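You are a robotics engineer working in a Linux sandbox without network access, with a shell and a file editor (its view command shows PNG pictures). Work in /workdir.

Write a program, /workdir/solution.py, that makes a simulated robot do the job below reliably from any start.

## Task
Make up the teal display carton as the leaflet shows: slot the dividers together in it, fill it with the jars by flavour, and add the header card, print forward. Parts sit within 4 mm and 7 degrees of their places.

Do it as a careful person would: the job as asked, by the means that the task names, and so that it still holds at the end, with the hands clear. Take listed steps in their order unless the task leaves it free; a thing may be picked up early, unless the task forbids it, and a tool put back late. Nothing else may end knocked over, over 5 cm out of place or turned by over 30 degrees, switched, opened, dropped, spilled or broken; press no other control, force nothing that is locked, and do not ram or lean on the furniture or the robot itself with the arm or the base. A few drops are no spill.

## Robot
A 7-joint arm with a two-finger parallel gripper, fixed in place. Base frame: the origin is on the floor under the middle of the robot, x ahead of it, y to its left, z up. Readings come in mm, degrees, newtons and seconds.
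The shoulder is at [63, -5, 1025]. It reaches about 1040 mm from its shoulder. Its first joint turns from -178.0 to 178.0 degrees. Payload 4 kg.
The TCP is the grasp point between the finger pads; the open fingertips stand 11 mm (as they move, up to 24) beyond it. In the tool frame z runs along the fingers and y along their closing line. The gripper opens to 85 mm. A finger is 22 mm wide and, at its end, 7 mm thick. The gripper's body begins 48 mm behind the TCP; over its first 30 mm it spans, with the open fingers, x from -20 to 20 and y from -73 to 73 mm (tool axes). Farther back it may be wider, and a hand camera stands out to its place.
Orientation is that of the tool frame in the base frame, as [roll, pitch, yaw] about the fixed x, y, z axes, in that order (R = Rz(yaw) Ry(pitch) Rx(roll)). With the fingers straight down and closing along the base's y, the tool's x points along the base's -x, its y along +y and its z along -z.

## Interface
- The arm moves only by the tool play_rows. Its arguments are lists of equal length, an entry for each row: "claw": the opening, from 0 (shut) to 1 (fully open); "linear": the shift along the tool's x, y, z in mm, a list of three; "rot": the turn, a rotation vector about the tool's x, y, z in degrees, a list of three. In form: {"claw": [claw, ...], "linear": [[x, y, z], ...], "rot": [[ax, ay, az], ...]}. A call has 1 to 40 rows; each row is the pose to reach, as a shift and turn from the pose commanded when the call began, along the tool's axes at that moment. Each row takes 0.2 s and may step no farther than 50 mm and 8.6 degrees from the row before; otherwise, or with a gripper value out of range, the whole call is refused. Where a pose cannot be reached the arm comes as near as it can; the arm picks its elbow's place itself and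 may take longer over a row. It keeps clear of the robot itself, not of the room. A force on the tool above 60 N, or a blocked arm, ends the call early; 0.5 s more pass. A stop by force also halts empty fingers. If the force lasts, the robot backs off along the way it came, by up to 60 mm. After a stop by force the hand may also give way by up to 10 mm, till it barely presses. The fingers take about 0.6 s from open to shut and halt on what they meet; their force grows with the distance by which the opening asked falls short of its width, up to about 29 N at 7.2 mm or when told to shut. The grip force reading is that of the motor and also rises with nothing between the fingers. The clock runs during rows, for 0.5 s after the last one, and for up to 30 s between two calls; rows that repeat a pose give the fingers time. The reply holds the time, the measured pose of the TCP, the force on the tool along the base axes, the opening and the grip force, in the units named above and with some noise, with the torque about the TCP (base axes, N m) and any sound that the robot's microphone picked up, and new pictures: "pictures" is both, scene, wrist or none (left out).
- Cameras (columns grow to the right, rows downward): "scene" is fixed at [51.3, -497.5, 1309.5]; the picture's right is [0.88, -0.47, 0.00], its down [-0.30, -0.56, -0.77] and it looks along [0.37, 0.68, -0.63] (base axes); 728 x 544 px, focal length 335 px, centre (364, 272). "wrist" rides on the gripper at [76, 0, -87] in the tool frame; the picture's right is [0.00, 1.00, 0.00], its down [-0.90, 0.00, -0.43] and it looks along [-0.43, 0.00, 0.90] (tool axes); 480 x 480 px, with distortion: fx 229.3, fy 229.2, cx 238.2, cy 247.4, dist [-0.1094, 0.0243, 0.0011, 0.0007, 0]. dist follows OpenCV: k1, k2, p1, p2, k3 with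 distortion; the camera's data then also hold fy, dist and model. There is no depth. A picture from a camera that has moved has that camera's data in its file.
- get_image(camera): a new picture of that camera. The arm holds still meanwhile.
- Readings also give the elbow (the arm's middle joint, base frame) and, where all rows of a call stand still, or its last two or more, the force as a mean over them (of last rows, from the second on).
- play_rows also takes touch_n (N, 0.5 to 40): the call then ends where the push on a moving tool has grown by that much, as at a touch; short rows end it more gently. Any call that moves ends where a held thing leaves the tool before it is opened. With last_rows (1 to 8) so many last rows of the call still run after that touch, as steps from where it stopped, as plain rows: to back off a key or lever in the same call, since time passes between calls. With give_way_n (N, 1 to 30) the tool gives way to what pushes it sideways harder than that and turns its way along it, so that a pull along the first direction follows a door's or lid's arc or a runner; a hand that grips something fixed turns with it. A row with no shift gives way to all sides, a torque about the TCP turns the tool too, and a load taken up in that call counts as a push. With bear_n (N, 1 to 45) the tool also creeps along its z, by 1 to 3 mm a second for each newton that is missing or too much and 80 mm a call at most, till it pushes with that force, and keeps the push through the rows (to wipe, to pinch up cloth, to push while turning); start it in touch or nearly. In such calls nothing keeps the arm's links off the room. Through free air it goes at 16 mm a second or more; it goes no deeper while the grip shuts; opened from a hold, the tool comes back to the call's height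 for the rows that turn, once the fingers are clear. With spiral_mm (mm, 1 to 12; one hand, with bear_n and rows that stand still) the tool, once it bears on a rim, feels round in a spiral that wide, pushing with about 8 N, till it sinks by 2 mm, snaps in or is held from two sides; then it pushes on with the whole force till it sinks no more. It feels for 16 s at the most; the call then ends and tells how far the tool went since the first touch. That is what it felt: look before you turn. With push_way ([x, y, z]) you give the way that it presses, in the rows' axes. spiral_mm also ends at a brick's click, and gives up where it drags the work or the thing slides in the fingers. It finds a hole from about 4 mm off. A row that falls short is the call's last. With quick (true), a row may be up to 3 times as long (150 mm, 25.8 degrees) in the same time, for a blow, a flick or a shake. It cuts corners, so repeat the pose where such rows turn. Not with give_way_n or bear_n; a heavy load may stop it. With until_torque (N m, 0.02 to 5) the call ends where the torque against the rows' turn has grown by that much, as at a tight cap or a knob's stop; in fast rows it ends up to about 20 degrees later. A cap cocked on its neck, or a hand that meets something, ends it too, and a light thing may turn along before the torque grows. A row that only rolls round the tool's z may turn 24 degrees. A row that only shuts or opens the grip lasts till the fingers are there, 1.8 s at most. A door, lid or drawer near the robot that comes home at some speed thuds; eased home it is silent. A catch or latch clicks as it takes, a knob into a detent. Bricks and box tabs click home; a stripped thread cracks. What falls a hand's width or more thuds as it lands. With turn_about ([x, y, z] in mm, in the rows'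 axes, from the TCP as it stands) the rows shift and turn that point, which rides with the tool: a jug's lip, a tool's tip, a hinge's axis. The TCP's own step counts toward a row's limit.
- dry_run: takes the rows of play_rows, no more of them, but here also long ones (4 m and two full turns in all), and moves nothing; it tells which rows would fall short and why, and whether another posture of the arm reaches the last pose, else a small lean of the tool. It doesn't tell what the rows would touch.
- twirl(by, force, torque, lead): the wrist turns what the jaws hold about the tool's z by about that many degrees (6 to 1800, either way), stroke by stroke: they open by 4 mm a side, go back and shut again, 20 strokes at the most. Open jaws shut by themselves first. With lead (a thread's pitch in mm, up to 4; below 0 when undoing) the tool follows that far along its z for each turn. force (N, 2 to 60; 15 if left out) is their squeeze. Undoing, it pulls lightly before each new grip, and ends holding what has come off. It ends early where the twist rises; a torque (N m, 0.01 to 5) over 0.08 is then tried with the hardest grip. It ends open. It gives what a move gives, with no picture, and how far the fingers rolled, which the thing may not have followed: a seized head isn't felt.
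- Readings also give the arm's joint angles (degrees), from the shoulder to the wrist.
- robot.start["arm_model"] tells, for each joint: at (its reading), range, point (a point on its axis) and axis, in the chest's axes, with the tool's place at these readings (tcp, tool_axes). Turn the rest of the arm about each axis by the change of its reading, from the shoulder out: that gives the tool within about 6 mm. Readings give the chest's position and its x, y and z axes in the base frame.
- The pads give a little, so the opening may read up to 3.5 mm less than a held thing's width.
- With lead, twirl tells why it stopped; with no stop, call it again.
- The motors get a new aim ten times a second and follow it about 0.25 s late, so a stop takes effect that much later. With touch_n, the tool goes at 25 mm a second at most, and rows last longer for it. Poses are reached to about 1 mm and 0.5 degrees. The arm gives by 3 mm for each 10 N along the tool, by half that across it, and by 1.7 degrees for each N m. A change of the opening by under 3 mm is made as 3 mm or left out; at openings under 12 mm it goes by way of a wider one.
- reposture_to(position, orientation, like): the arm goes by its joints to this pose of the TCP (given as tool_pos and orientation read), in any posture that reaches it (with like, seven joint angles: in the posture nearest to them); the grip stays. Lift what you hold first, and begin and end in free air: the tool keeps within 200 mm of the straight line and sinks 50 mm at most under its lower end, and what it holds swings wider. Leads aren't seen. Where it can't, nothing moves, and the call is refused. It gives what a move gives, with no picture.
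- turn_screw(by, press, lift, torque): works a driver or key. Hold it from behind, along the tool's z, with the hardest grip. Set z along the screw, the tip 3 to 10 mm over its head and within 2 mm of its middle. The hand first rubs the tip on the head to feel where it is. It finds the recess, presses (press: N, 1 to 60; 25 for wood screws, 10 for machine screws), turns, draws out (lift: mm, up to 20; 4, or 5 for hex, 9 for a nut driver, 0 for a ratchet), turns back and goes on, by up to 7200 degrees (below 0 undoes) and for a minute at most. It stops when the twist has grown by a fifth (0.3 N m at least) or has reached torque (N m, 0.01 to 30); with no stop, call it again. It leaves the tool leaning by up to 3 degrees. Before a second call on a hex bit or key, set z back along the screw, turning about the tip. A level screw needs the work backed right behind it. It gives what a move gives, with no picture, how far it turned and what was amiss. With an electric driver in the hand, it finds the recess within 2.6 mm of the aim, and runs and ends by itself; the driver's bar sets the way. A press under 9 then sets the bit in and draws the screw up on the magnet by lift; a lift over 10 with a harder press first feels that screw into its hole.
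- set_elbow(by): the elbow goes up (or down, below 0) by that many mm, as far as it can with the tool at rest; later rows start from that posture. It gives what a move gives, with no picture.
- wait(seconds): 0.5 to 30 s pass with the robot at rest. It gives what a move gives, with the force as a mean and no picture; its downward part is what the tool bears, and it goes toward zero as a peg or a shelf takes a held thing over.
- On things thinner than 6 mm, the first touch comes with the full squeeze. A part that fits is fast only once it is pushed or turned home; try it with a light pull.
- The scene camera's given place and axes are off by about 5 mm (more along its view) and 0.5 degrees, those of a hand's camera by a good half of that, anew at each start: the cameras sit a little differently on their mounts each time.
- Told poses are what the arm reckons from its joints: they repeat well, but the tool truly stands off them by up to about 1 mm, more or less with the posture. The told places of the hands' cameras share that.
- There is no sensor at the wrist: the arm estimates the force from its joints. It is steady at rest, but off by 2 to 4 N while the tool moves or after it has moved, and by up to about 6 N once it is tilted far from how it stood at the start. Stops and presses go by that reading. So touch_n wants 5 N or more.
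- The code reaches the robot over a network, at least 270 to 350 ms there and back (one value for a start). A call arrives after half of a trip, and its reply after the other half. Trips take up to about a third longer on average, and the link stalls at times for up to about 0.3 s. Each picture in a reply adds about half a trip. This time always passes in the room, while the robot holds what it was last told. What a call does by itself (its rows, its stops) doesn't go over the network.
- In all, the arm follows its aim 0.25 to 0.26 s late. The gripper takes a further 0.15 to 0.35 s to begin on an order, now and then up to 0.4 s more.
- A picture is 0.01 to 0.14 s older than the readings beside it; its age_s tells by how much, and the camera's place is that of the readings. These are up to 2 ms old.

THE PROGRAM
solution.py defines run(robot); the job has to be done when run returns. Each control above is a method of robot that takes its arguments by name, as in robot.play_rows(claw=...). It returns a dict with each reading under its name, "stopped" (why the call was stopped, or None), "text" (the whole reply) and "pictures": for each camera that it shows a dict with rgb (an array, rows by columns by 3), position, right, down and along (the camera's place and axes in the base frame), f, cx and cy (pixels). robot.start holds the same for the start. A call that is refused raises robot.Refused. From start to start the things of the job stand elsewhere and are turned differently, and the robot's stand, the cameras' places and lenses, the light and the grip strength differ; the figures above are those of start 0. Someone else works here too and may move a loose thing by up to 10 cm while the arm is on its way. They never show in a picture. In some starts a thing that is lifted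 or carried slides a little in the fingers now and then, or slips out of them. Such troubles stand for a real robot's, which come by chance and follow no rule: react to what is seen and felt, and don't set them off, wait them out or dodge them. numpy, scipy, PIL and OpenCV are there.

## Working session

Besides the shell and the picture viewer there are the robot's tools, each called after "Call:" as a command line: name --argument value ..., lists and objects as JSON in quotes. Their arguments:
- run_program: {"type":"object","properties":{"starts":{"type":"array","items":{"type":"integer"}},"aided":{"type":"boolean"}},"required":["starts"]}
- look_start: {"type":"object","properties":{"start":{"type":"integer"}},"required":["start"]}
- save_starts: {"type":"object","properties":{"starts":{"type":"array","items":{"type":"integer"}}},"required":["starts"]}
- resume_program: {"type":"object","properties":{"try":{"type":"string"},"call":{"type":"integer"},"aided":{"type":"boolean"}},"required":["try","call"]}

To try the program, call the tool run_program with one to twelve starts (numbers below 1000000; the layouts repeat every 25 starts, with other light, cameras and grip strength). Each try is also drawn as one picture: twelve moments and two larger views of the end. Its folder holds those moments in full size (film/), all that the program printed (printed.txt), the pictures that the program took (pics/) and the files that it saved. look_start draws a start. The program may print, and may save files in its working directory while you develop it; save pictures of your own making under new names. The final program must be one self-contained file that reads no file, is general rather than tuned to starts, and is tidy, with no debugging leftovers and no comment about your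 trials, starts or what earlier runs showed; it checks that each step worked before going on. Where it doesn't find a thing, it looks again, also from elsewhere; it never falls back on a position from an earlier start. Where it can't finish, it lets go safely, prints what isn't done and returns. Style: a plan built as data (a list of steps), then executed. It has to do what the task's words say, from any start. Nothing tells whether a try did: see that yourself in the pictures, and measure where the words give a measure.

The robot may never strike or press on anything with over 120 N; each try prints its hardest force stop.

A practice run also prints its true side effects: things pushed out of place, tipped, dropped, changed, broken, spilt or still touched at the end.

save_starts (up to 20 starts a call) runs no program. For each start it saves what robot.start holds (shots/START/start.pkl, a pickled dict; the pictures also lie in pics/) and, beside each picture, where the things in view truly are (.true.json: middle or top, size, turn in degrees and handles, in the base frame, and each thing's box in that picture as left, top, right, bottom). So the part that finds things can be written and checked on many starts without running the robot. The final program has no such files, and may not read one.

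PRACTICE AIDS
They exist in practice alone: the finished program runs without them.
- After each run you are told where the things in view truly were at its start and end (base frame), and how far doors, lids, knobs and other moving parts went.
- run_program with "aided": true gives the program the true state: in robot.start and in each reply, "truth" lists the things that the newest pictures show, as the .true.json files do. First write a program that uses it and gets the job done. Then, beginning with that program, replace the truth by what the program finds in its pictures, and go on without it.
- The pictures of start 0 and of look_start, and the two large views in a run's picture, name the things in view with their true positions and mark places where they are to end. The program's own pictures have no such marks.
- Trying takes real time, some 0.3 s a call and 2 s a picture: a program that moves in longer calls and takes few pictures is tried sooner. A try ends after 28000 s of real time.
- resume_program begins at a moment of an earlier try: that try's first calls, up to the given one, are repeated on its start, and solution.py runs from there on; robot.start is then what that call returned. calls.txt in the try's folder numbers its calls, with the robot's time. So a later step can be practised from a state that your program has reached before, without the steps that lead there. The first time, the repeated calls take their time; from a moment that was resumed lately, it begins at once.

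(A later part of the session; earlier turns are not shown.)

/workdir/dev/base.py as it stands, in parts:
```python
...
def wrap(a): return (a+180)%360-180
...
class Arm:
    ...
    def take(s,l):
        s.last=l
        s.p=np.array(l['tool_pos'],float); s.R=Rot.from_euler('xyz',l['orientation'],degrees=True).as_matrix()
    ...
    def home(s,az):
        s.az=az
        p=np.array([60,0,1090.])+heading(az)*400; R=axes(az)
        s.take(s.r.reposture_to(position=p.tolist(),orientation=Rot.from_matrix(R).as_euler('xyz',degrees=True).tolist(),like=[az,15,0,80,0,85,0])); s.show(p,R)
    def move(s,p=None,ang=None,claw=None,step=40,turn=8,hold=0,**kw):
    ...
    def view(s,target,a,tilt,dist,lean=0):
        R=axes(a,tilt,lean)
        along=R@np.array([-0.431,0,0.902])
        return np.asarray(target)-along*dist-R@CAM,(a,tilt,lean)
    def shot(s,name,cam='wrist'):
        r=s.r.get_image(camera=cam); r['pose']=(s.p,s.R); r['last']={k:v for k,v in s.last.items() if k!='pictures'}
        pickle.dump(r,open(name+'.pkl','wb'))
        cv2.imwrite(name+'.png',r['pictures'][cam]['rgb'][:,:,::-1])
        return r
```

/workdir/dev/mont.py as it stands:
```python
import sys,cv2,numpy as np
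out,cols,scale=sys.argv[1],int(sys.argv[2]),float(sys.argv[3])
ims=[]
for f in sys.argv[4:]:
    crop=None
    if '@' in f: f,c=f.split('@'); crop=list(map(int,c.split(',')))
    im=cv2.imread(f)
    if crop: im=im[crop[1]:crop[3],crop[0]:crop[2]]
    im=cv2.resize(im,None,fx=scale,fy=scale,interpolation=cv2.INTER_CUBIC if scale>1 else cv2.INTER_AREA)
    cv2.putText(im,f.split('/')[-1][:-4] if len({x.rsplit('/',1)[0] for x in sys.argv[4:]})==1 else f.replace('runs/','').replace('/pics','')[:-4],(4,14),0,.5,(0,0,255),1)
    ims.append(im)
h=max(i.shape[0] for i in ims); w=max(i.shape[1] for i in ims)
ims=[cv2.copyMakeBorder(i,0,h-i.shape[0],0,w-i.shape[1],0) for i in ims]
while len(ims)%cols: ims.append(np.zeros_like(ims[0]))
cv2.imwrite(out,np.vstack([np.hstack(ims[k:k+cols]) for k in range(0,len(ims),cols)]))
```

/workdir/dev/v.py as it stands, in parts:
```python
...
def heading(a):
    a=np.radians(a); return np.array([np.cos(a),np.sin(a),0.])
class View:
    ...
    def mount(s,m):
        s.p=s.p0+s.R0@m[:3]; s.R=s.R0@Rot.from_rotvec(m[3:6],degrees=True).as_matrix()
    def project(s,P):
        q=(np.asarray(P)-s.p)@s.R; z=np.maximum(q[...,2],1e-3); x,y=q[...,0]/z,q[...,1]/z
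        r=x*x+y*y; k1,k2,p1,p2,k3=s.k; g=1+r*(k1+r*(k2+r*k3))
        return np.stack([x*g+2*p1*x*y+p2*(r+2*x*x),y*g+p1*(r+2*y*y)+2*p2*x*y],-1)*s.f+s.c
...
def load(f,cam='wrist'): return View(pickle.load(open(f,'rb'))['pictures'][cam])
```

View /workdir/dev/m.png

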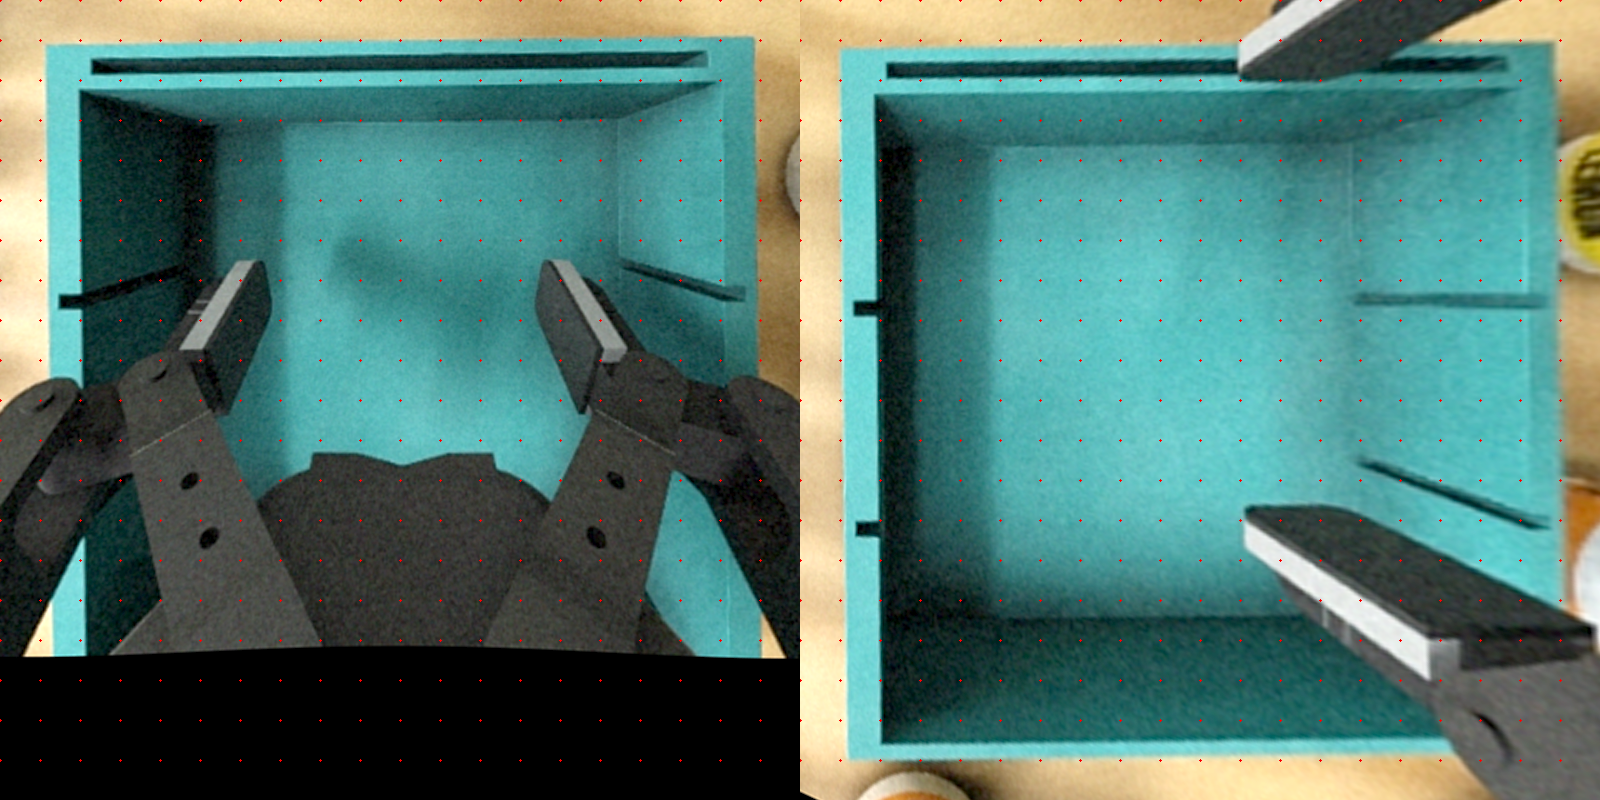

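```bash
cd /workdir; cat > dev/g2.py <<'E'
from v import *
import sys,glob
from scipy.optimize import least_squares
from scipy.ndimage import gaussian_filter1d
R=sys.argv[1]; pose=list(map(float,sys.argv[2].split(',')))
views=[load(f) for f in sorted(glob.glob(R+'/cart*.pkl'))+[R+'/over0.pkl']]
names='cx cy cz yaw mx my mz rx ry rz fs xi yb yf g1 g2 gw gx sy sw sx bias ccx ccy dk'.split()
x0=np.array([pose[0],pose[1],794,pose[2],0,0,-4,0,0,0,1,84.5,79,-89,22.5,-35,3.8,90,85.5,3.8,81,0,0,0,0.])
def edges(x):
    d=dict(zip(names,x)); E=[]
    xi,yb,yf,g1,g2,gw,gx,sy,sw,sx=x[11:21]
    def seg(a,b,n,kind,cnt,w=2.):
        for t in np.linspace(0,1,cnt): E.append((a[0]+(b[0]-a[0])*t,a[1]+(b[1]-a[1])*t,n[0],n[1],kind,w))
    for s in (-1,1):
        seg((93*s,-86),(93*s,86),(s,0),0,20); seg((-86,92*s),(86,92*s),(0,s),0,20)
        for a,b in ((-80,-45),(-25,12),(32,70)): seg((xi*s,a),(xi*s,b),(-s,0),1,5)
        for g in (g1,g2):
            for k in (-1,1): seg((87.3*s,g+k*gw/2),(87.3*s,g+k*gw/2),(0,-k),2,3,1.)
            seg((gx*s,g),(gx*s,g),(-s,0),1,1,.5)
        seg((-75,sy+s*sw/2),(75,sy+s*sw/2),(0,-s),2,15)
        seg((sx*s,sy),(sx*s,sy),(-s,0),1,1,.5)
    seg((-75,yb),(75,yb),(0,-1),1,15); seg((-75,yf),(75,yf),(0,1),1,15)
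    E=np.array(E); ex,ey=heading(x[3]),heading(x[3]+90)
    return x[:3]+E[:,:1]*ex+E[:,1:2]*ey,E[:,2:3]*ex+E[:,3:4]*ey,E[:,4],E[:,5]
f0=views[0].f.copy(); c0=views[0].c.copy(); k0=views[0].k.copy()
def setv(v,x): v.mount(x[4:10]); v.f=f0*x[10]; v.c=c0+x[22:24]; v.k=k0+[x[24],0,0,0,0]
def measure(v,x,rng):
    setv(v,x); P,N,K,W=edges(x); T=np.cross(N,Z)
    u=v.project(P); t=v.project(P+T)-u; sc=np.linalg.norm(t,axis=1); t/=sc[:,None]; n=t[:,::-1]*[1,-1]; n*=np.sign(((v.project(P+N)-u)*n).sum(1))[:,None]
    s=np.arange(-rng-2,rng+2.01,.25); a=np.linspace(-1,1,5)
    G=u[:,None,None]+s[None,:,None,None]*n[:,None,None]+(a[None,None,:,None]*(t*(W*sc)[:,None])[:,None,None])
    im=cv2.remap(v.rgb.astype(np.float32),G.reshape(len(P),-1,2).astype(np.float32),None,cv2.INTER_CUBIC).reshape(len(P),len(s),5,3).mean(2)
    sil=(K==0)&(((v.p-P)*N).sum(1)<-3)
    ch=np.where(sil[:,None],im[...,0],-im[...,1])
    g=gaussian_filter1d(ch,2.,axis=1,order=1)*4; g[:,abs(s)>rng]=0
    i=g.argmax(1).clip(1,len(s)-2); r=np.arange(len(P)); a,b,c=g[r,i-1],g[r,i],g[r,i+1]
    off=s[i]+.25*.5*(a-c)/np.minimum(a-2*b+c,-1e-6)
    ins=im[r,np.maximum(i-7,0)]
    ok=(b>8)&(abs(off)<rng-.3)&(u>8).all(1)&(u[:,0]<472)&(u[:,1]<np.minimum(265+1.2*np.maximum(0,abs(abs(u[:,0]-238)-88)-20),325))&(ins[:,0]<.75*ins[:,1])
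    return ok,(u+off[:,None]*n)[ok],n[ok],sil[ok],K[ok]
def fit(x,fixed,rngs):
    x=x.copy(); free=[i for i,n in enumerate(names) if n not in fixed]
    for rng in rngs:
        M=[measure(v,x,rng) for v in views]
        def res(z,split=False):
            y=x.copy(); y[free]=z; P=edges(y)[0]; o=[]
            for v,(ok,u,n,sil,K) in zip(views,M):
                setv(v,y); o.append(((v.project(P[ok])-u)*n).sum(1)+y[21]*np.where(sil,-1,1))
            return o if split else np.concatenate(o)
        r=least_squares(res,x[free],loss='cauchy',f_scale=rng/8,x_scale='jac'); x[free]=r.x
    print(' '.join(f'{n}={a:.3f}' for n,a in zip(names,x))); print([(len(o),round(float(np.median(abs(o))),2)) for o in res(r.x,True)])
    return x
x=fit(x0,names[10:],(8,6,4))
x=fit(x,['fs','ccx','ccy','dk'],(3,2,2))
x1=fit(x,[],(2,2))
allv=views
for v in allv:
    views=[v]; import io,contextlib
    with contextlib.redirect_stdout(io.StringIO()): y=fit(x,names[4:],(2,2))
    print(y[:4]-x[:4])
E
cd dev; python3 g2.py ../runs/005_start15 563,-170,-124
```

```text
cx=562.567 cy=-171.270 cz=794.079 yaw=-123.730 mx=0.611 my=-0.059 mz=-5.318 rx=-0.110 ry=0.005 rz=0.390 fs=1.000 xi=84.500 yb=79.000 yf=-89.000 g1=22.500 g2=-35.000 gw=3.800 gx=90.000 sy=85.500 sw=3.800 sx=81.000 bias=0.000 ccx=0.000 ccy=0.000 dk=0.000
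[(144, 0.44), (105, 0.8), (138, 0.52), (80, 0.78), (64, 0.47), (149, 0.66), (103, 0.33), (141, 0.38)]
cx=562.092 cy=-170.817 cz=794.297 yaw=-123.747 mx=0.460 my=0.203 mz=-5.317 rx=-0.047 ry=0.044 rz=0.420 fs=1.000 xi=84.303 yb=80.184 yf=-88.216 g1=24.533 g2=-32.511 gw=4.379 gx=90.282 sy=86.084 sw=4.472 sx=80.998 bias=0.173 ccx=0.000 ccy=0.000 dk=0.000
[(146, 0.13), (105, 0.18), (140, 0.13), (83, 0.18), (62, 0.21), (144, 0.22), (105, 0.12), (107, 0.17)]
cx=562.087 cy=-170.837 cz=794.237 yaw=-123.734 mx=0.390 my=0.013 mz=-4.627 rx=-0.054 ry=-0.009 rz=0.399 fs=0.995 xi=84.290 yb=80.165 yf=-88.232 g1=24.553 g2=-32.533 gw=4.254 gx=90.284 sy=86.133 sw=4.360 sx=81.076 bias=0.079 ccx=-0.379 ccy=-0.235 dk=-0.000
[(145, 0.1), (105, 0.15), (139, 0.17), (83, 0.16), (62, 0.24), (144, 0.17), (105, 0.1), (109, 0.09)]
[-0.06  0.01 -0.07  0.02]
[0.01 0.06 0.22 0.03]
[-0.08 -0.1   0.14 -0.01]
[-0.    0.12  0.08  0.05]
[ 0.23  0.05 -0.24 -0.07]
[-0.29 -0.4  -0.28 -0.02]
[ 0.04 -0.01  0.1  -0.  ]
[ 0.41  0.   -0.68 -0.08]
```

```bash
cd /workdir; cat dev/base.py > solution.py; cat >> solution.py <<'E'
def run(robot):
    A=Arm(robot)
    T=robot.start['truth']
    pickle.dump(robot.start,open('start.pkl','wb'))
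    c=T[0]; C=np.array(c['centre'])+27*Z; cy=c['yaw']; S=np.array([60,0,0.])
    az=np.degrees(np.arctan2(C[1],C[0]-60)); r=np.linalg.norm((C-S)[:2])
    A.home(az)
    for k,da in enumerate((-25,5,35)):
        A.move(S+heading(az+da)*(r-170)+Z*1090,(az+da,35),claw=0,hold=2); A.shot(f'over{k}')
    for k,(da,t,d) in enumerate(((75,35,210),(75,0,215),(0,25,200),(-75,35,210),(-75,0,215))):
        A.move(*A.view(C-heading(az+da)*75,az+da,t,d),hold=2); A.shot(f'cart{k}')
    A.move(A.p+Z*120); A.move(ang=(az,0))
    b=T[1]; B=np.array(b['centre'])+25*Z; by=b['yaw']; x=heading(by); y=heading(by+90)
    a=by if abs(wrap(by-az-30))<90 else by+180
    A.move(*A.view(B+y*40-heading(a)*70,a,25,270),hold=2); A.shot('rack0')
    A.move(*A.view(B-y*40-heading(a)*60,a,25,190),hold=2); A.shot('rack1')
    A.move(B+Z*60,(a,10),claw=0.25,hold=2); A.shot('rack2')
    A.move(B+Z*60+y*82,(a,20),claw=0.25,hold=2); A.shot('rack3')
    A.move(B+Z*150,(a,20))
    print('#'*1500)
E
```

```text
(no output)
```

Call:
run_program --starts '[5,8,12]' --aided true

```text
start 5: the program ran to its end; ended at 51 s after 28 calls; force stops 0; side effects: none; picture: runs/006_start5/film.png
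truly, at the start (base frame, mm): display carton middle [623.0, 327.0, 767.0], turned -44.0 degrees; brown divider strip middle [413.0, 461.0, 771.0], turned -39.0 degrees; white divider strip middle [465.0, 524.0, 771.0], turned -39.0 degrees; brown divider strip middle [439.0, 492.0, 771.0], turned -39.0 degrees; white divider strip middle [491.0, 556.0, 771.0], turned -39.0 degrees; header card middle [516.0, 586.0, 821.0], turned -39.0 degrees; orange trial jar middle [329.0, 604.0, 782.0], turned -29.0 degrees; orange trial jar middle [491.0, 220.0, 782.0], turned 22.0 degrees; orange trial jar middle [774.0, 232.0, 782.0], turned -145.0 degrees; lemon trial jar middle [425.0, 284.0, 782.0], turned 51.0 degrees; lemon trial jar middle [652.0, 159.0, 782.0], turned 45.0 degrees; lemon trial jar middle [840.0, 285.0, 782.0], turned 47.0 degrees; guava trial jar middle [344.0, 338.0, 782.0], turned 149.0 degrees; guava trial jar middle [562.0, 180.0, 782.0], turned 33.0 degrees; guava trial jar middle [626.0, 71.0, 782.0], turned -140.0 degrees; wing nut middle [205.0, 658.0, 749.0], turned -25.0 degrees
truly, at the end (base frame, mm): display carton middle [623.0, 327.0, 767.0], turned -44.0 degrees; brown divider strip middle [413.0, 461.0, 771.0], turned -39.0 degrees; white divider strip middle [465.0, 524.0, 771.0], turned -39.0 degrees; brown divider strip middle [439.0, 492.0, 771.0], turned -39.0 degrees; white divider strip middle [491.0, 556.0, 771.0], turned -39.0 degrees; header card middle [516.0, 586.0, 821.0], turned -39.0 degrees; orange trial jar middle [329.0, 604.0, 782.0], turned -29.0 degrees; orange trial jar middle [491.0, 220.0, 782.0], turned 22.0 degrees; orange trial jar middle [774.0, 232.0, 782.0], turned -145.0 degrees; lemon trial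 jar middle [425.0, 284.0, 782.0], turned 51.0 degrees; lemon trial jar middle [652.0, 159.0, 782.0], turned 45.0 degrees; lemon trial jar middle [840.0, 285.0, 782.0], turned 47.0 degrees; guava trial jar middle [344.0, 338.0, 782.0], turned 149.0 degrees; slotted block middle [467.0, 526.0, 751.0], turned -39.0 degrees; wing nut middle [205.0, 658.0, 749.0], turned -25.0 degrees; ball bearing middle [251.0, 704.0, 744.0], turned -135.0 degrees
0.05, 0.09] op 0.0 20.4 q [ 45  52  38  33 -30 100 -70]  
t 37.5 goal [ 581.1  368.9 1021.1] err [ 0.5 -0.3  0.5] [-0.32  0.16  0.35] F [-0.9, -0.8, 1.0] T [0.06, 0.02, -0.08] op 0.0 20.3 q [ 42  52  28  31 -22 100   3]  
t 41.7 goal [515.9 429.1 954.9] err [ 0.9  0.5 -1. ] [ 0.22 -0.31 -0.47] F [0.4, -2.2, 0.2] T [0.25, 0.27, 0.05] op 0.0 20.2 q [ 31  54  -2  42 -22  92 109]  
t 44.1 goal [458.4 372.8 875. ] err [-0.5  0.1  1.3] [-0.21  0.17  0.23] F [0.5, -0.9, 1.8] T [0.04, 0.18, 0.08] op 0.0 20.3 q [ 28  47  -4  73 -22  71 119]  
t 46.4 goal [413. 461. 856.] err [0.1 0.2 0.4] [0.13 0.16 0.2 ] F [0.3, -2.7, 1.0] T [0.36, 0.06, 0.0] op 20.8 0.1 q [ 49  47   3  72 -14  63 102]  
t 48.8 goal [464.6 524.7 856. ] err [ 0.7 -0.3 -0.5] [-0.  0.  0.] F [-0.3, 0.7, 0.5] T [-0.13, 0.13, 0.12] op 20.8 0.0 q [ 43  60  -1  45 -19  78 102]  
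t 50.9 goal [413. 461. 946.] err [-1.2 -1.2  0.2] [ 0.08 -0.2  -0.07] F [0.2, -0.7, 1.0] T [0.08, 0.17, 0.08] op 20.8 0.1 q [ 41  43  -1  65 -20  76 104]  
############################################################################################################################################################################################################################################################################################################################################################################################################################################################################################################################################################################################################################################################################################################################################################################################################################################################################################################################################################################################################################################################################################################################################################################################################################################################################################################################################################################################################################################################################################################################################################

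start 8: the program ran to its end; ended at 51 s after 28 calls; force stops 0; side effects: none; picture: runs/006_start8/film.png
truly, at the start (base frame, mm): display carton middle [446.0, 536.0, 767.0], turned -33.0 degrees; brown divider strip middle [204.0, 643.0, 771.0], turned -56.0 degrees; white divider strip middle [272.0, 688.0, 771.0], turned -56.0 degrees; brown divider strip middle [238.0, 665.0, 771.0], turned -56.0 degrees; white divider strip middle [306.0, 711.0, 771.0], turned -56.0 degrees; header card middle [339.0, 732.0, 821.0], turned -56.0 degrees; orange trial jar middle [69.0, 676.0, 782.0], turned -24.0 degrees; orange trial jar middle [290.0, 380.0, 782.0], turned 30.0 degrees; orange trial jar middle [565.0, 356.0, 782.0], turned 45.0 degrees; lemon trial jar middle [222.0, 432.0, 782.0], turned 43.0 degrees; lemon trial jar middle [483.0, 311.0, 782.0], turned 13.0 degrees; lemon trial jar middle [621.0, 444.0, 782.0], turned -5.0 degrees; guava trial jar middle [162.0, 562.0, 782.0], turned 25.0 degrees; guava trial jar middle [385.0, 291.0, 782.0], turned 51.0 degrees; guava trial jar middle [440.0, 210.0, 782.0], turned 157.0 degrees; slotted block middle [274.0, 690.0, 751.0], turned -56.0 degrees
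truly, at the end (base frame, mm): display carton middle [446.0, 536.0, 767.0], turned -33.0 degrees; brown divider strip middle [204.0, 643.0, 771.0], turned -56.0 degrees; white divider strip middle [272.0, 688.0, 771.0], turned -56.0 degrees; brown divider strip middle [238.0, 665.0, 771.0], turned -56.0 degrees; white divider strip middle [306.0, 711.0, 771.0], turned -56.0 degrees; header card middle [339.0, 732.0, 821.0], turned -56.0 degrees; orange trial jar middle [69.0, 676.0, 782.0], turned -24.0 degrees; orange trial jar middle [290.0, 380.0, 782.0], turned 30.0 degrees; orange trial jar middle [565.0, 356.0, 782.0], turned 45.0 degrees; lemon trial jar middle [222.0, 432.0, 782.0], turned 43.0 degrees; lemon trial jar middle [483.0, 311.0, 782.0], turned 13.0 degrees; lemon trial jar middle [621.0, 444.0, 782.0], turned -5.0 degrees; guava trial jar middle [162.0, 562.0, 782.0], turned 25.0 degrees; guava trial jar middle [385.0, 291.0, 782.0], turned 51.0 degrees; guava trial jar middle [440.0, 210.0, 782.0], turned 157.0 degrees; slotted block middle [274.0, 690.0, 751.0], turned -56.0 degrees
] op 0.0 25.7 q [ 66  54  33  28 -26 102 -72]  
t 38.1 goal [ 391.1  556.  1021.9] err [ 0.4  0.8 -0.7] [-0.27  0.32 -0.14] F [1.5, -0.1, 0.0] T [-0.17, 0.23, 0.15] op 0.0 24.9 q [ 64  54  24  26 -20 102   0]  
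t 41.3 goal [293.1 582.5 954.9] err [0.2 0.4 0.5] [ 0.47 -0.34 -0.15] F [-1.2, 2.2, 2.7] T [-0.43, -0.34, 0.15] op 0.0 24.7 q [ 57  40   0  72 -27  61  79]  
t 43.7 goal [221.6 545.4 875. ] err [-0.2 -1.3  0.6] [-0.13  0.02  0.24] F [1.5, 4.5, -0.6] T [-0.59, 0.13, 0.33] op 0.0 24.8 q [ 59  38  -4  93 -30  42  84]  
t 46.0 goal [204. 643. 856.] err [ 0.3  1.4 -0.8] [-0.14  0.03 -0.08] F [0.2, 2.0, 1.5] T [-0.32, 0.06, -0.14] op 20.8 0.0 q [ 78  53  10  60 -18  62  59]  
t 48.3 goal [272.  688.9 856. ] err [ 0.2 -1.8 -0.3] [ 0.14 -0.02  0.07] F [0.8, 1.6, 1.4] T [-0.39, -0.1, 0.02] op 20.8 0.0 q [ 67  58   4  50 -23  63  68]  
t 50.7 goal [204. 643. 946.] err [-0.1  1.3  0.5] [0.03 0.13 0.03] F [0.4, 1.6, 2.1] T [-0.44, -0.01, 0.15] op 20.8 0.0 q [ 72  44   5  63 -22  63  64]  
############################################################################################################################################################################################################################################################################################################################################################################################################################################################################################################################################################################################################################################################################################################################################################################################################################################################################################################################################################################################################################################################################################################################################################################################################################################################################################################################################################################################################################################################################################################################################################

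start 12: the program ran to its end; ended at 51 s after 28 calls; force stops 0; side effects: none; picture: runs/006_start12/film.png
truly, at the start (base frame, mm): display carton middle [607.0, -102.0, 767.0], turned -47.0 degrees; brown divider strip middle [715.0, 89.0, 771.0], turned -109.0 degrees; white divider strip middle [793.0, 63.0, 771.0], turned -109.0 degrees; brown divider strip middle [754.0, 76.0, 771.0], turned -109.0 degrees; white divider strip middle [832.0, 49.0, 771.0], turned -109.0 degrees; header card middle [869.0, 37.0, 821.0], turned -109.0 degrees; orange trial jar middle [695.0, 257.0, 782.0], turned 149.0 degrees; orange trial jar middle [498.0, 6.0, 782.0], turned -50.0 degrees; orange trial jar middle [507.0, -217.0, 782.0], turned 179.0 degrees; lemon trial jar middle [549.0, 65.0, 782.0], turned -52.0 degrees; lemon trial jar middle [416.0, -163.0, 782.0], turned -60.0 degrees; lemon trial jar middle [565.0, -387.0, 782.0], turned 155.0 degrees; guava trial jar middle [592.0, 133.0, 782.0], turned -62.0 degrees; guava trial jar middle [438.0, -58.0, 782.0], turned -83.0 degrees; guava trial jar middle [355.0, -108.0, 782.0], turned 76.0 degrees
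truly, at the end (base frame, mm): display carton middle [607.0, -102.0, 767.0], turned -47.0 degrees; brown divider strip middle [715.0, 89.0, 771.0], turned -109.0 degrees; white divider strip middle [793.0, 63.0, 771.0], turned -109.0 degrees; brown divider strip middle [754.0, 76.0, 771.0], turned -109.0 degrees; white divider strip middle [832.0, 49.0, 771.0], turned -109.0 degrees; header card middle [869.0, 37.0, 821.0], turned -109.0 degrees; orange trial jar middle [695.0, 257.0, 782.0], turned 149.0 degrees; orange trial jar middle [498.0, 6.0, 782.0], turned -50.0 degrees; orange trial jar middle [507.0, -217.0, 782.0], turned 179.0 degrees; lemon trial jar middle [549.0, 65.0, 782.0], turned -52.0 degrees; lemon trial jar middle [416.0, -163.0, 782.0], turned -60.0 degrees; lemon trial jar middle [565.0, -387.0, 782.0], turned 155.0 degrees; guava trial jar middle [592.0, 133.0, 782.0], turned -62.0 degrees; guava trial jar middle [438.0, -58.0, 782.0], turned -83.0 degrees; guava trial jar middle [355.0, -108.0, 782.0], turned 76.0 degrees; slotted block middle [796.0, 62.0, 751.0], turned -109.0 degrees
 0.0 36.4 q [ 29  54  88  66 -55 102 -45]  
t 38.8 goal [ 602.5  -43.7 1022.3] err [-0.1  0.3 -1. ] [0.02 0.1  0.06] F [0.6, 0.6, 0.2] T [-0.01, 0.04, -0.04] op 0.0 35.8 q [ 27  47  74  66 -45  95  25]  
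t 42.2 goal [720.3 -18.6 954.9] err [-0.1  0.1  0.2] [ 0.19 -0.07 -0.3 ] F [-0.7, 1.6, -0.1] T [-0.18, -0.08, 0.03] op 0.0 36.4 q [  2  54  43  51 -58  90 102]  
t 44.5 goal [647.6  16.2 875. ] err [-0.2 -0.1  0.4] [-0.12 -0.05  0.26] F [-0.9, 0.3, 0.5] T [-0.02, -0.04, -0.03] op 0.0 35.6 q [ 12  49  43  80 -60  74 117]  
t 46.7 goal [715.  89. 856.] err [ 0.6  0.2 -0.4] [0.13 0.06 0.12] F [-0.6, -0.1, -0.4] T [0.01, -0.1, 0.03] op 20.9 0.0 q [ 22  60  49  56 -52  78  91]  
t 49.0 goal [792.5  62.3 856. ] err [-0.  -0.3  0.9] [-0.09  0.03  0.  ] F [-0.4, 0.8, 1.2] T [-0.07, 0.0, 0.05] op 20.9 0.0 q [  6  69  42  31 -58  85  87]  
t 51.0 goal [715.  89. 946.] err [-0.6 -0.5 -1.5] [-0.22 -0.02 -0.03] F [0.5, -0.1, -0.9] T [0.22, 0.1, -0.03] op 20.9 0.1 q [ 17  53  47  56 -56  84  94]  
############################################################################################################################################################################################################################################################################################################################################################################################################################################################################################################################################################################################################################################################################################################################################################################################################################################################################################################################################################################################################################################################################################################################################################################################################################################################################################################################################################################################################################################################################################################################################################
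```

```bash
cd /workdir; R=runs/006_start; python3 dev/mont.py dev/m.png 4 0.9 ${R}12/over[0-2].png ${R}12/cart0.png ${R}8/over1.png ${R}8/cart1.png ${R}8/rack[01].png ${R}5/over2.png ${R}5/cart2.png ${R}5/rack[23].png; cut -c1-180 ${R}12/printed.txt | head -10
```

```text
t 7.9 goal [ 453.2  -73.3 1090. ] err [-0.  -0.2 -0.2] [0.23 0.16 0.06] F [-0.4, 1.3, -0.1] T [-0.14, 0.13, -0.01] op 85.1 0.2 q [-12  12  -1  85   0  83   0]  
t 10.7 goal [ 374.4 -224.7 1090. ] err [0.1 0.7 1. ] [-0.23 -0.33  0.26] F [0.9, 0.9, 4.0] T [0.15, 0.44, -0.11] op 0.0 35.2 q [-18 -14  13 120   8  38  -8]  
t 13.4 goal [ 444.6  -37.5 1090. ] err [ 1.  -1.  -0.7] [ 0.11  0.29 -0.38] F [-0.5, -1.2, 2.9] T [0.25, 0.14, 0.1] op 0.0 36.1 q [ -3 -12   2 119   1  38  -2]  
t 16.3 goal [ 411.8  159.9 1090. ] err [-0.5  0.  -0.6] [-0.07 -0.03  0.01] F [-0.7, -1.6, 2.4] T [0.14, 0.19, 0.15] op 0.0 37.1 q [ 12 -13  -9 120  -6  38   6]  
t 21.1 goal [ 554.2 -212.3  886.2] err [ 0.8 -0.1  0.3] [-0.05  0.12  0.02] F [-0.5, -0.1, 0.9] T [-0.09, -0.05, -0.06] op 0.0 35.9 q [-26  48  30  80 -54  82 135]  
t 23.8 goal [ 581.7 -155.   901.1] err [0.3 0.1 0.4] [ 0.18 -0.09  0.06] F [0.1, 1.1, -0.3] T [-0.08, 0.05, -0.03] op 0.0 36.0 q [  8  44  45  79 -32  70 105]  
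t 27.4 goal [503.1 -82.6 883. ] err [-0.2  0.2  0.2] [-0.13 -0.18 -0.08] F [-0.8, -0.3, 2.1] T [0.02, -0.03, -0.02] op 0.0 36.4 q [ 31  27  56 127 -69  26  68]  
t 31.4 goal [597.5  19.9 886.2] err [-0.4 -0.3 -1. ] [ 0.09  0.09 -0.09] F [-0.1, 2.3, 2.0] T [-0.02, -0.03, -0.01] op 0.0 35.9 q [ 56  79  97  81 -50  80 -59]  
t 34.1 goal [602.5 -43.4 901.1] err [0.2 0.1 0.5] [-0.21  0.08  0.16] F [0.4, -0.2, 1.1] T [0.08, 0.07, 0.06] op 0.0 35.7 q [ 31  62  84  80 -61  89 -39]  
t 36.0 goal [ 602.7  -43.3 1021.6] err [-0.2 -0.4  0.7] [-0.09 -0.11  0.  ] F [0.5, -0.2, 1.2] T [0.11, 0.2, -0.05] op 0.0 36.4 q [ 29  54  88  66 -55 102 -45]  
```

View /workdir/dev/m.png

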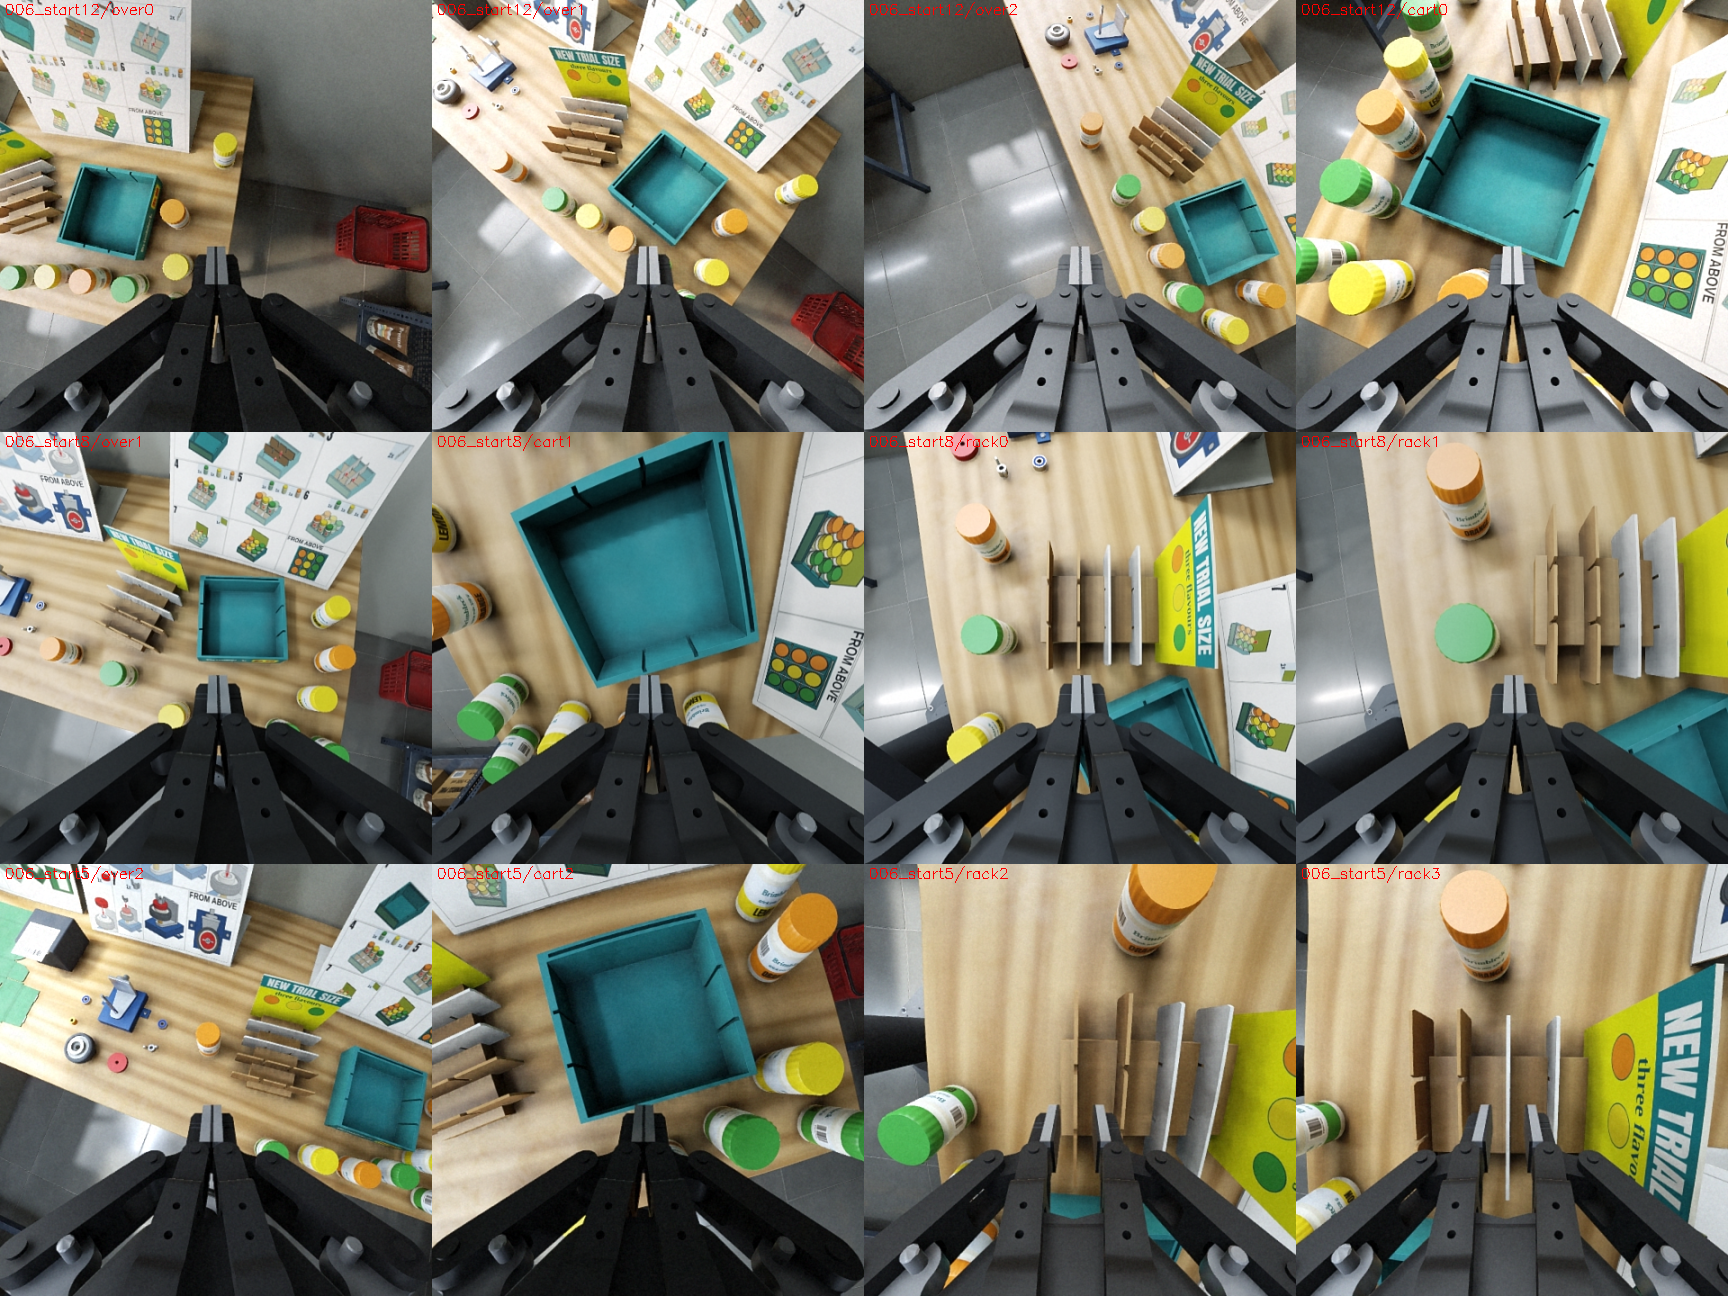

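```bash
cd /workdir; cat dev/base.py > solution.py; cat >> solution.py <<'E'
import sys
def run(robot):
    sys.stdout=open('log.txt','w',buffering=1)
    A=Arm(robot)
    A.home(-15)
    A.move([560,-150,950],(40,10),claw=0.2)
    def rest(n,tag):
        o=[]
        for k in range(n):
            A.take(robot.wait(seconds=0.5)); o.append(np.r_[A.last['time'],R0.T@(A.p-p0),Rot.from_matrix(R0.T@A.R).as_rotvec(degrees=True),A.last['wrist_force']])
        print(tag); print(np.array(o))
    p0,R0=A.p,A.R
    rest(6,'after big')
    for k in range(4):
        w=robot.get_image(camera='wrist')['pictures']['wrist']; print(w['position'],w['right']*100,w['along']*100)
    p0,R0=A.p,A.R
    def rel(rows,rot=(0,0,0),**kw):
        n=len(rows)
        A.take(robot.play_rows(claw=[A.claw]*n,linear=[list(map(float,r)) for r in rows],rot=[list(rot)]*n,**kw))
        print('rel',rows[-1],n,rot,np.r_[A.last['time'],R0.T@(A.p-p0),Rot.from_matrix(R0.T@A.R).as_rotvec(degrees=True),A.last['wrist_force']],A.last['stopped'])
    rel([[0,40,0],[0,80,0],[0,120,0]]); rest(3,'')
    rel([[0,-40,0],[0,-80,0],[0,-120,0]]); rest(3,'')
    rel([[0,.3,0]]); rest(2,'')
    rel([[0,.3,0]]); rest(2,'')
    rel([[0,-.6,0]]); rest(2,'')
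    rel([[0,0,0]],(0,0,.3)); rest(2,'')
    rel([[0,0,2],[0,0,4],[0,0,6]]); rest(2,'')
    A.take(robot.set_elbow(by=300)); print(A.last['text']); rest(2,'elbow')
    print(robot.dry_run(claw=[0.2],linear=[[600,0,0]],rot=[[0,0,0]]))
    A.move([563,-170,800],(40,0),claw=0,hold=3); rest(1,'')
    p0,R0=A.p,A.R; print(p0)
    rel([[0,0,k] for k in range(2,50,2)],touch_n=5); print(A.last['text']); rest(3,'touch')
    for k in range(5): rel([[0,0,-1]]*3)
    rel([[0,0,-20]]); rest(2,'')
E
```

```text
(no output)
```

Call:
run_program --starts '[15]' --aided true

```text
start 15: the program ran to its end; ended at 79 s after 53 calls; force stops 0; side effects: none; picture: runs/007_start15/film.png
truly, at the start (base frame, mm): display carton middle [563.0, -170.0, 767.0], turned -124.0 degrees; brown divider strip middle [665.0, 82.0, 771.0], turned -130.0 degrees; white divider strip middle [728.0, 29.0, 771.0], turned -130.0 degrees; brown divider strip middle [696.0, 56.0, 771.0], turned -130.0 degrees; white divider strip middle [759.0, 3.0, 771.0], turned -130.0 degrees; header card middle [789.0, -22.0, 821.0], turned -130.0 degrees; orange trial jar middle [674.0, 201.0, 782.0], turned 178.0 degrees; orange trial jar middle [465.0, -16.0, 782.0], turned -53.0 degrees; orange trial jar middle [424.0, -263.0, 782.0], turned -54.0 degrees; lemon trial jar middle [492.0, 67.0, 782.0], turned -34.0 degrees; lemon trial jar middle [337.0, -179.0, 782.0], turned -163.0 degrees; lemon trial jar middle [514.0, -347.0, 782.0], turned 53.0 degrees; guava trial jar middle [590.0, 132.0, 782.0], turned 179.0 degrees; guava trial jar middle [384.0, -46.0, 782.0], turned -135.0 degrees; guava trial jar middle [301.0, -97.0, 782.0], turned -116.0 degrees; slotted block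 middle [730.0, 28.0, 751.0], turned -130.0 degrees
truly, at the end (base frame, mm): display carton middle [563.0, -170.0, 767.0], turned -124.0 degrees; white divider strip middle [728.0, 29.0, 771.0], turned -130.0 degrees; white divider strip middle [759.0, 3.0, 771.0], turned -130.0 degrees; header card middle [789.0, -22.0, 821.0], turned -130.0 degrees; orange trial jar middle [674.0, 201.0, 782.0], turned 178.0 degrees; orange trial jar middle [465.0, -16.0, 782.0], turned -53.0 degrees; orange trial jar middle [424.0, -263.0, 782.0], turned -54.0 degrees; lemon trial jar middle [492.0, 67.0, 782.0], turned -34.0 degrees; lemon trial jar middle [337.0, -179.0, 782.0], turned -163.0 degrees; lemon trial jar middle [514.0, -347.0, 782.0], turned 53.0 degrees; guava trial jar middle [590.0, 132.0, 782.0], turned 179.0 degrees; guava trial jar middle [384.0, -46.0, 782.0], turned -135.0 degrees; guava trial jar middle [301.0, -97.0, 782.0], turned -116.0 degrees; slotted block middle [730.0, 28.0, 751.0], turned -130.0 degrees; drink mix display leaflet middle [801.0, -296.0, 873.0], turned -130.0 degrees
```

```bash
cd /workdir; cat runs/007_start15/log.txt | grep -v '^$' | grep -v chest
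```

```text
t 8.2 goal [ 446.4 -103.5 1090. ] err [0.  0.2 0.3] [-0.02  0.32  0.  ] F [-0.2, -0.6, 0.6] T [0.12, 0.02, -0.04] op 85.3 0.1 q [-20  12  -7  84   2  84  -2]  
t 10.4 goal [ 560. -150.  950.] err [ 0.9 -0.2  0.5] [-0.03 -0.42  0.05] F [-1.9, -0.8, -1.5] T [0.13, -0.39, -0.13] op 16.7 0.1 q [-31  31 -15  85  -1  59  60]  
after big
[[11.8  -0.35 -0.26  0.24 -0.04 -0.    0.2  -1.9  -0.8  -1.4 ]
 [13.1  -0.35 -0.26  0.24 -0.04 -0.    0.2  -2.   -0.9  -1.5 ]
 [14.5  -0.35 -0.26  0.24 -0.04 -0.    0.2  -2.   -0.8  -1.4 ]
 [15.9  -0.35 -0.26  0.24 -0.04 -0.    0.2  -2.   -0.8  -1.4 ]
 [17.3  -0.35 -0.26  0.24 -0.04 -0.    0.2  -2.1  -0.8  -1.3 ]
 [18.6  -0.35 -0.26  0.24 -0.04 -0.    0.2  -2.   -0.8  -1.3 ]]
[ 605.8 -111.9 1049. ] [ 64.14 -76.72   0.41] [-20.   -17.22 -96.45]
[ 605.8 -111.9 1049. ] [ 64.14 -76.72   0.4 ] [-20.   -17.22 -96.45]
[ 605.8 -111.9 1049. ] [ 64.14 -76.72   0.4 ] [-20.   -17.22 -96.45]
[ 605.8 -111.9 1049. ] [ 64.14 -76.72   0.41] [-20.   -17.22 -96.45]
rel [0, 120, 0] 3 (0, 0, 0) [ 22.1   -0.07 120.7    0.11   0.2   -0.    -0.    -2.1   -0.3   -0.9 ] None
[[ 23.5    0.07 120.05   0.23   0.     0.     0.    -1.9   -0.7   -1.1 ]
 [ 24.9    0.05 120.05   0.33   0.     0.     0.    -1.9   -0.6   -1.1 ]
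 [ 26.3    0.07 120.05   0.23   0.     0.     0.    -1.9   -0.6   -1.1 ]]
rel [0, -120, 0] 3 (0, 0, 0) [27.9  -0.29 -0.32 -0.56 -0.2  -0.   -0.   -0.7  -2.3   0.6 ] None
[[29.2  -0.51 -0.03  0.01  0.    0.    0.   -0.7  -2.2   0.3 ]
 [30.6  -0.49 -0.03 -0.09  0.    0.    0.   -0.8  -2.2   0.2 ]
 [32.   -0.49 -0.03 -0.09  0.    0.    0.   -0.7  -2.2   0.3 ]]
rel [0, 0.3, 0] 1 (0, 0, 0) [33.1  -0.49 -0.03 -0.09  0.    0.    0.   -0.7  -2.3   0.2 ] None
[[34.4  -0.49 -0.03 -0.09  0.    0.    0.   -0.7  -2.2   0.3 ]
 [35.8  -0.49 -0.03 -0.09  0.    0.    0.   -0.7  -2.2   0.2 ]]
rel [0, 0.3, 0] 1 (0, 0, 0) [36.8  -0.02  1.14 -0.1   0.    0.    0.   -0.7  -1.7   0.2 ] None
[[38.2  -0.1   1.08 -0.11  0.    0.    0.   -0.7  -1.7   0.2 ]
 [39.5  -0.12  1.08 -0.02  0.    0.    0.   -0.6  -1.8   0.3 ]]
rel [0, -0.6, 0] 1 (0, 0, 0) [40.5   0.44 -0.4   0.18  0.    0.    0.   -0.7  -1.8   0.4 ] None
[[42.    0.39 -0.32  0.07  0.    0.    0.   -0.6  -1.8   0.3 ]
 [43.3   0.39 -0.32  0.07  0.    0.    0.   -0.6  -1.8   0.3 ]]
rel [0, 0, 0] 1 (0, 0, 0.3) [44.4   0.39 -0.32  0.07  0.    0.    0.   -0.6  -1.8   0.3 ] None
[[45.8   0.39 -0.32  0.07  0.    0.    0.   -0.6  -1.8   0.4 ]
 [47.2   0.39 -0.32  0.07  0.    0.    0.   -0.6  -1.8   0.4 ]]
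rel [0, 0, 6] 3 (0, 0, 0) [48.6  -0.35  0.47  6.14  0.    0.    0.   -0.9  -1.9   1.1 ] None
[[49.9  -0.24  0.53  5.96  0.    0.    0.   -1.   -1.8   1.2 ]
 [51.3  -0.24  0.53  5.96  0.    0.    0.   -1.   -1.9   1.1 ]]
time: 52.4
tool_pos: [561.5, -150.1, 944.3]
orientation: [179.7, -10.3, 39.9]
wrist_force: [-1.0, -1.9, 1.2]
ft_torque: [0.31, -0.27, 0.16]
opening: 16.7
gripper_force: 0.0
joint angles: [-31.2, 31.3, -14.6, 85.7, -1.3, 58.3, 59.6]
elbow: [242.9, -117.1, 1384.9]
out of reach, approached as far as the arm can: row 1
elbow
[[53.8  -0.24  0.53  5.96  0.    0.    0.   -1.   -1.9   1.2 ]
 [55.1  -0.24  0.53  5.96  0.    0.    0.   -1.   -1.9   1.2 ]]
{'stopped': None, 'text': 'would fall short: row 1 (row 1: joint 4 at its end (1 is at the shoulder); short by 302.0 mm and 0.0 degrees; no clear posture reaches the last pose from here)', 'would fall short': 'row 1 (row 1: joint 4 at its end (1 is at the shoulder); short by 302.0 mm and 0.0 degrees; no clear posture reaches the last pose from here)', 'truth': [{'name': 'display carton', 'centre': [563.0, -170.0, 767.0], 'size': [186.0, 184.0, 54.0], 'yaw': -124.0, 'tilt': 0, 'foot_top_z': [740.0, 794.0]}, {'name': 'brown divider strip', 'centre': [665.0, 82.0, 771.0], 'size': [178.0, 3.0, 50.0], 'yaw': -130.0, 'tilt': 0, 'foot_top_z': [746.0, 796.0]}, {'name': 'white divider strip', 'centre': [728.0, 29.0, 771.0], 'size': [166.0, 3.0, 50.0], 'yaw': -130.0, 'tilt': 0, 'foot_top_z': [746.0, 796.0]}, {'name': 'brown divider strip', 'centre': [696.0, 56.0, 771.0], 'size': [178.0, 3.0, 50.0], 'yaw': -130.0, 'tilt': 0, 'foot_top_z': [746.0, 796.0]}, {'name': 'white divider strip', 'centre': [759.0, 3.0, 771.0], 'size': [166.0, 3.0, 50.0], 'yaw': -130.0, 'tilt': 0, 'foot_top_z': [746.0, 796.0]}, {'name': 'header card',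 'centre': [789.0, -22.0, 821.0], 'size': [160.0, 3.0, 150.0], 'yaw': -130.0, 'tilt': 2, 'foot_top_z': [746.0, 896.0]}, {'name': 'orange trial jar', 'centre': [674.0, 201.0, 782.0], 'size': [50.0, 50.0, 84.0], 'yaw': 178.0, 'tilt': 0, 'foot_top_z': [740.0, 824.0]}, {'name': 'orange trial jar', 'centre': [465.0, -16.0, 782.0], 'size': [50.0, 50.0, 84.0], 'yaw': -53.0, 'tilt': 0, 'foot_top_z': [740.0, 824.0]}, {'name': 'orange trial jar', 'centre': [424.0, -263.0, 782.0], 'size': [50.0, 50.0, 84.0], 'yaw': -54.0, 'tilt': 0, 'foot_top_z': [740.0, 824.0]}, {'name': 'lemon trial jar', 'centre': [492.0, 67.0, 782.0], 'size': [50.0, 50.0, 84.0], 'yaw': -34.0, 'tilt': 0, 'foot_top_z': [740.0, 824.0]}, {'name': 'lemon trial jar', 'centre': [337.0, -179.0, 782.0], 'size': [50.0, 50.0, 84.0], 'yaw': -163.0, 'tilt': 0, 'foot_top_z': [740.0, 824.0]}, {'name': 'lemon trial jar', 'centre': [514.0, -347.0, 782.0], 'size': [50.0, 50.0, 84.0], 'yaw': 53.0, 'tilt': 0, 'foot_top_z': [740.0, 824.0]}, {'name': 'guava trial jar', 'centre': [590.0, 132.0, 782.0], 'size': [50.0, 50.0, 84.0], 'yaw': 179.0, 'tilt': 0, 'foot_top_z': [740.0, 824.0]}, {'name': 'guava trial jar', 'centre': [384.0, -46.0, 782.0], 'size': [50.0, 50.0, 84.0], 'yaw': -135.0, 'tilt': 0, 'foot_top_z': [740.0, 824.0]}, {'name': 'guava trial jar', 'centre': [301.0, -97.0, 782.0], 'size': [50.0, 50.0, 84.0], 'yaw': -116.0, 'tilt': 0, 'foot_top_z': [740.0, 824.0]}, {'name': 'drink mix display leaflet', 'centre': [801.0, -296.0, 873.0], 'size': [420.0, 193.0, 265.0], 'yaw': -130.0, 'tilt': 0, 'foot_top_z': [740.0, 1005.0]}], 'pictures': {}}
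t 57.7 goal [ 563. -170.  800.] err [-0.5  1.2  0.2] [-0.  -0.  -0.1] F [0.6, 0.4, -0.5] T [0.01, 0.03, -0.01] op 0.0 35.1 q [-23  46  -8  87   7  48  53]  
[[ 59.   -37.02  14.93 145.71   0.3  -10.2   -0.03   0.6    0.3   -0.5 ]]
[ 562.6 -168.9  800.3]
rel [0, 0, 48] 24 (0, 0, 0) [63.5   0.01 -0.08 32.4   0.   -0.1  -0.   -2.   -0.4   1.6 ] stopped in row 18: the force on the tool changed by as much as was asked; the commanded pose now lies on the row's line, as far along as the tool got
time: 63.5
tool_pos: [562.6, -168.8, 767.9]
orientation: [180.0, 0.0, 39.9]
wrist_force: [-2.0, -0.4, 1.6]
ft_torque: [0.12, -0.25, 0.12]
opening: 0.0
gripper_force: 33.9
joint angles: [-22.9, 48.6, -7.2, 88.1, 7.7, 43.8, 52.5]
elbow: [347.9, -128.2, 1304.2]
joints allow a turn about the tool's z of: [280.0, -160.0]
stopped in row 18: the force on the tool changed by as much as was asked; the commanded pose now lies on the row's line, as far along as the tool got
touch
[[64.8   0.16  0.05 32.4   0.   -0.1  -0.   -1.8  -0.3   1.  ]
 [66.2   0.16  0.05 32.4   0.   -0.1  -0.   -1.8  -0.4   1.1 ]
 [67.5   0.16  0.05 32.4   0.   -0.1  -0.   -1.7  -0.4   1.1 ]]
rel [0, 0, -1] 3 (0, 0, 0) [68.9   0.02  0.06 31.1   0.    0.    0.   -2.   -0.6   0.7 ] None
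rel [0, 0, -1] 3 (0, 0, 0) [70.4   0.15 -0.09 30.1   0.    0.    0.   -1.8  -0.4   0.2 ] None
rel [0, 0, -1] 3 (0, 0, 0) [71.9   0.09 -0.01 29.3   0.    0.    0.   -1.5  -0.5  -0.2 ] None
rel [0, 0, -1] 3 (0, 0, 0) [73.3   0.1   0.13 28.3   0.    0.    0.   -1.4  -0.2  -0.4 ] None
rel [0, 0, -1] 3 (0, 0, 0) [74.8   0.08 -0.15 27.4   0.    0.    0.   -1.5  -0.3   0.3 ] None
rel [0, 0, -20] 1 (0, 0, 0) [75.8   0.18 -0.23  7.1   0.1  -0.1   0.   -1.2   0.1  -0.3 ] None
[[77.2   0.26 -0.17  7.5   0.1  -0.2   0.   -1.3   0.1  -0.2 ]
 [78.6   0.26 -0.17  7.4   0.1  -0.2   0.   -1.3   0.1  -0.1 ]]
```

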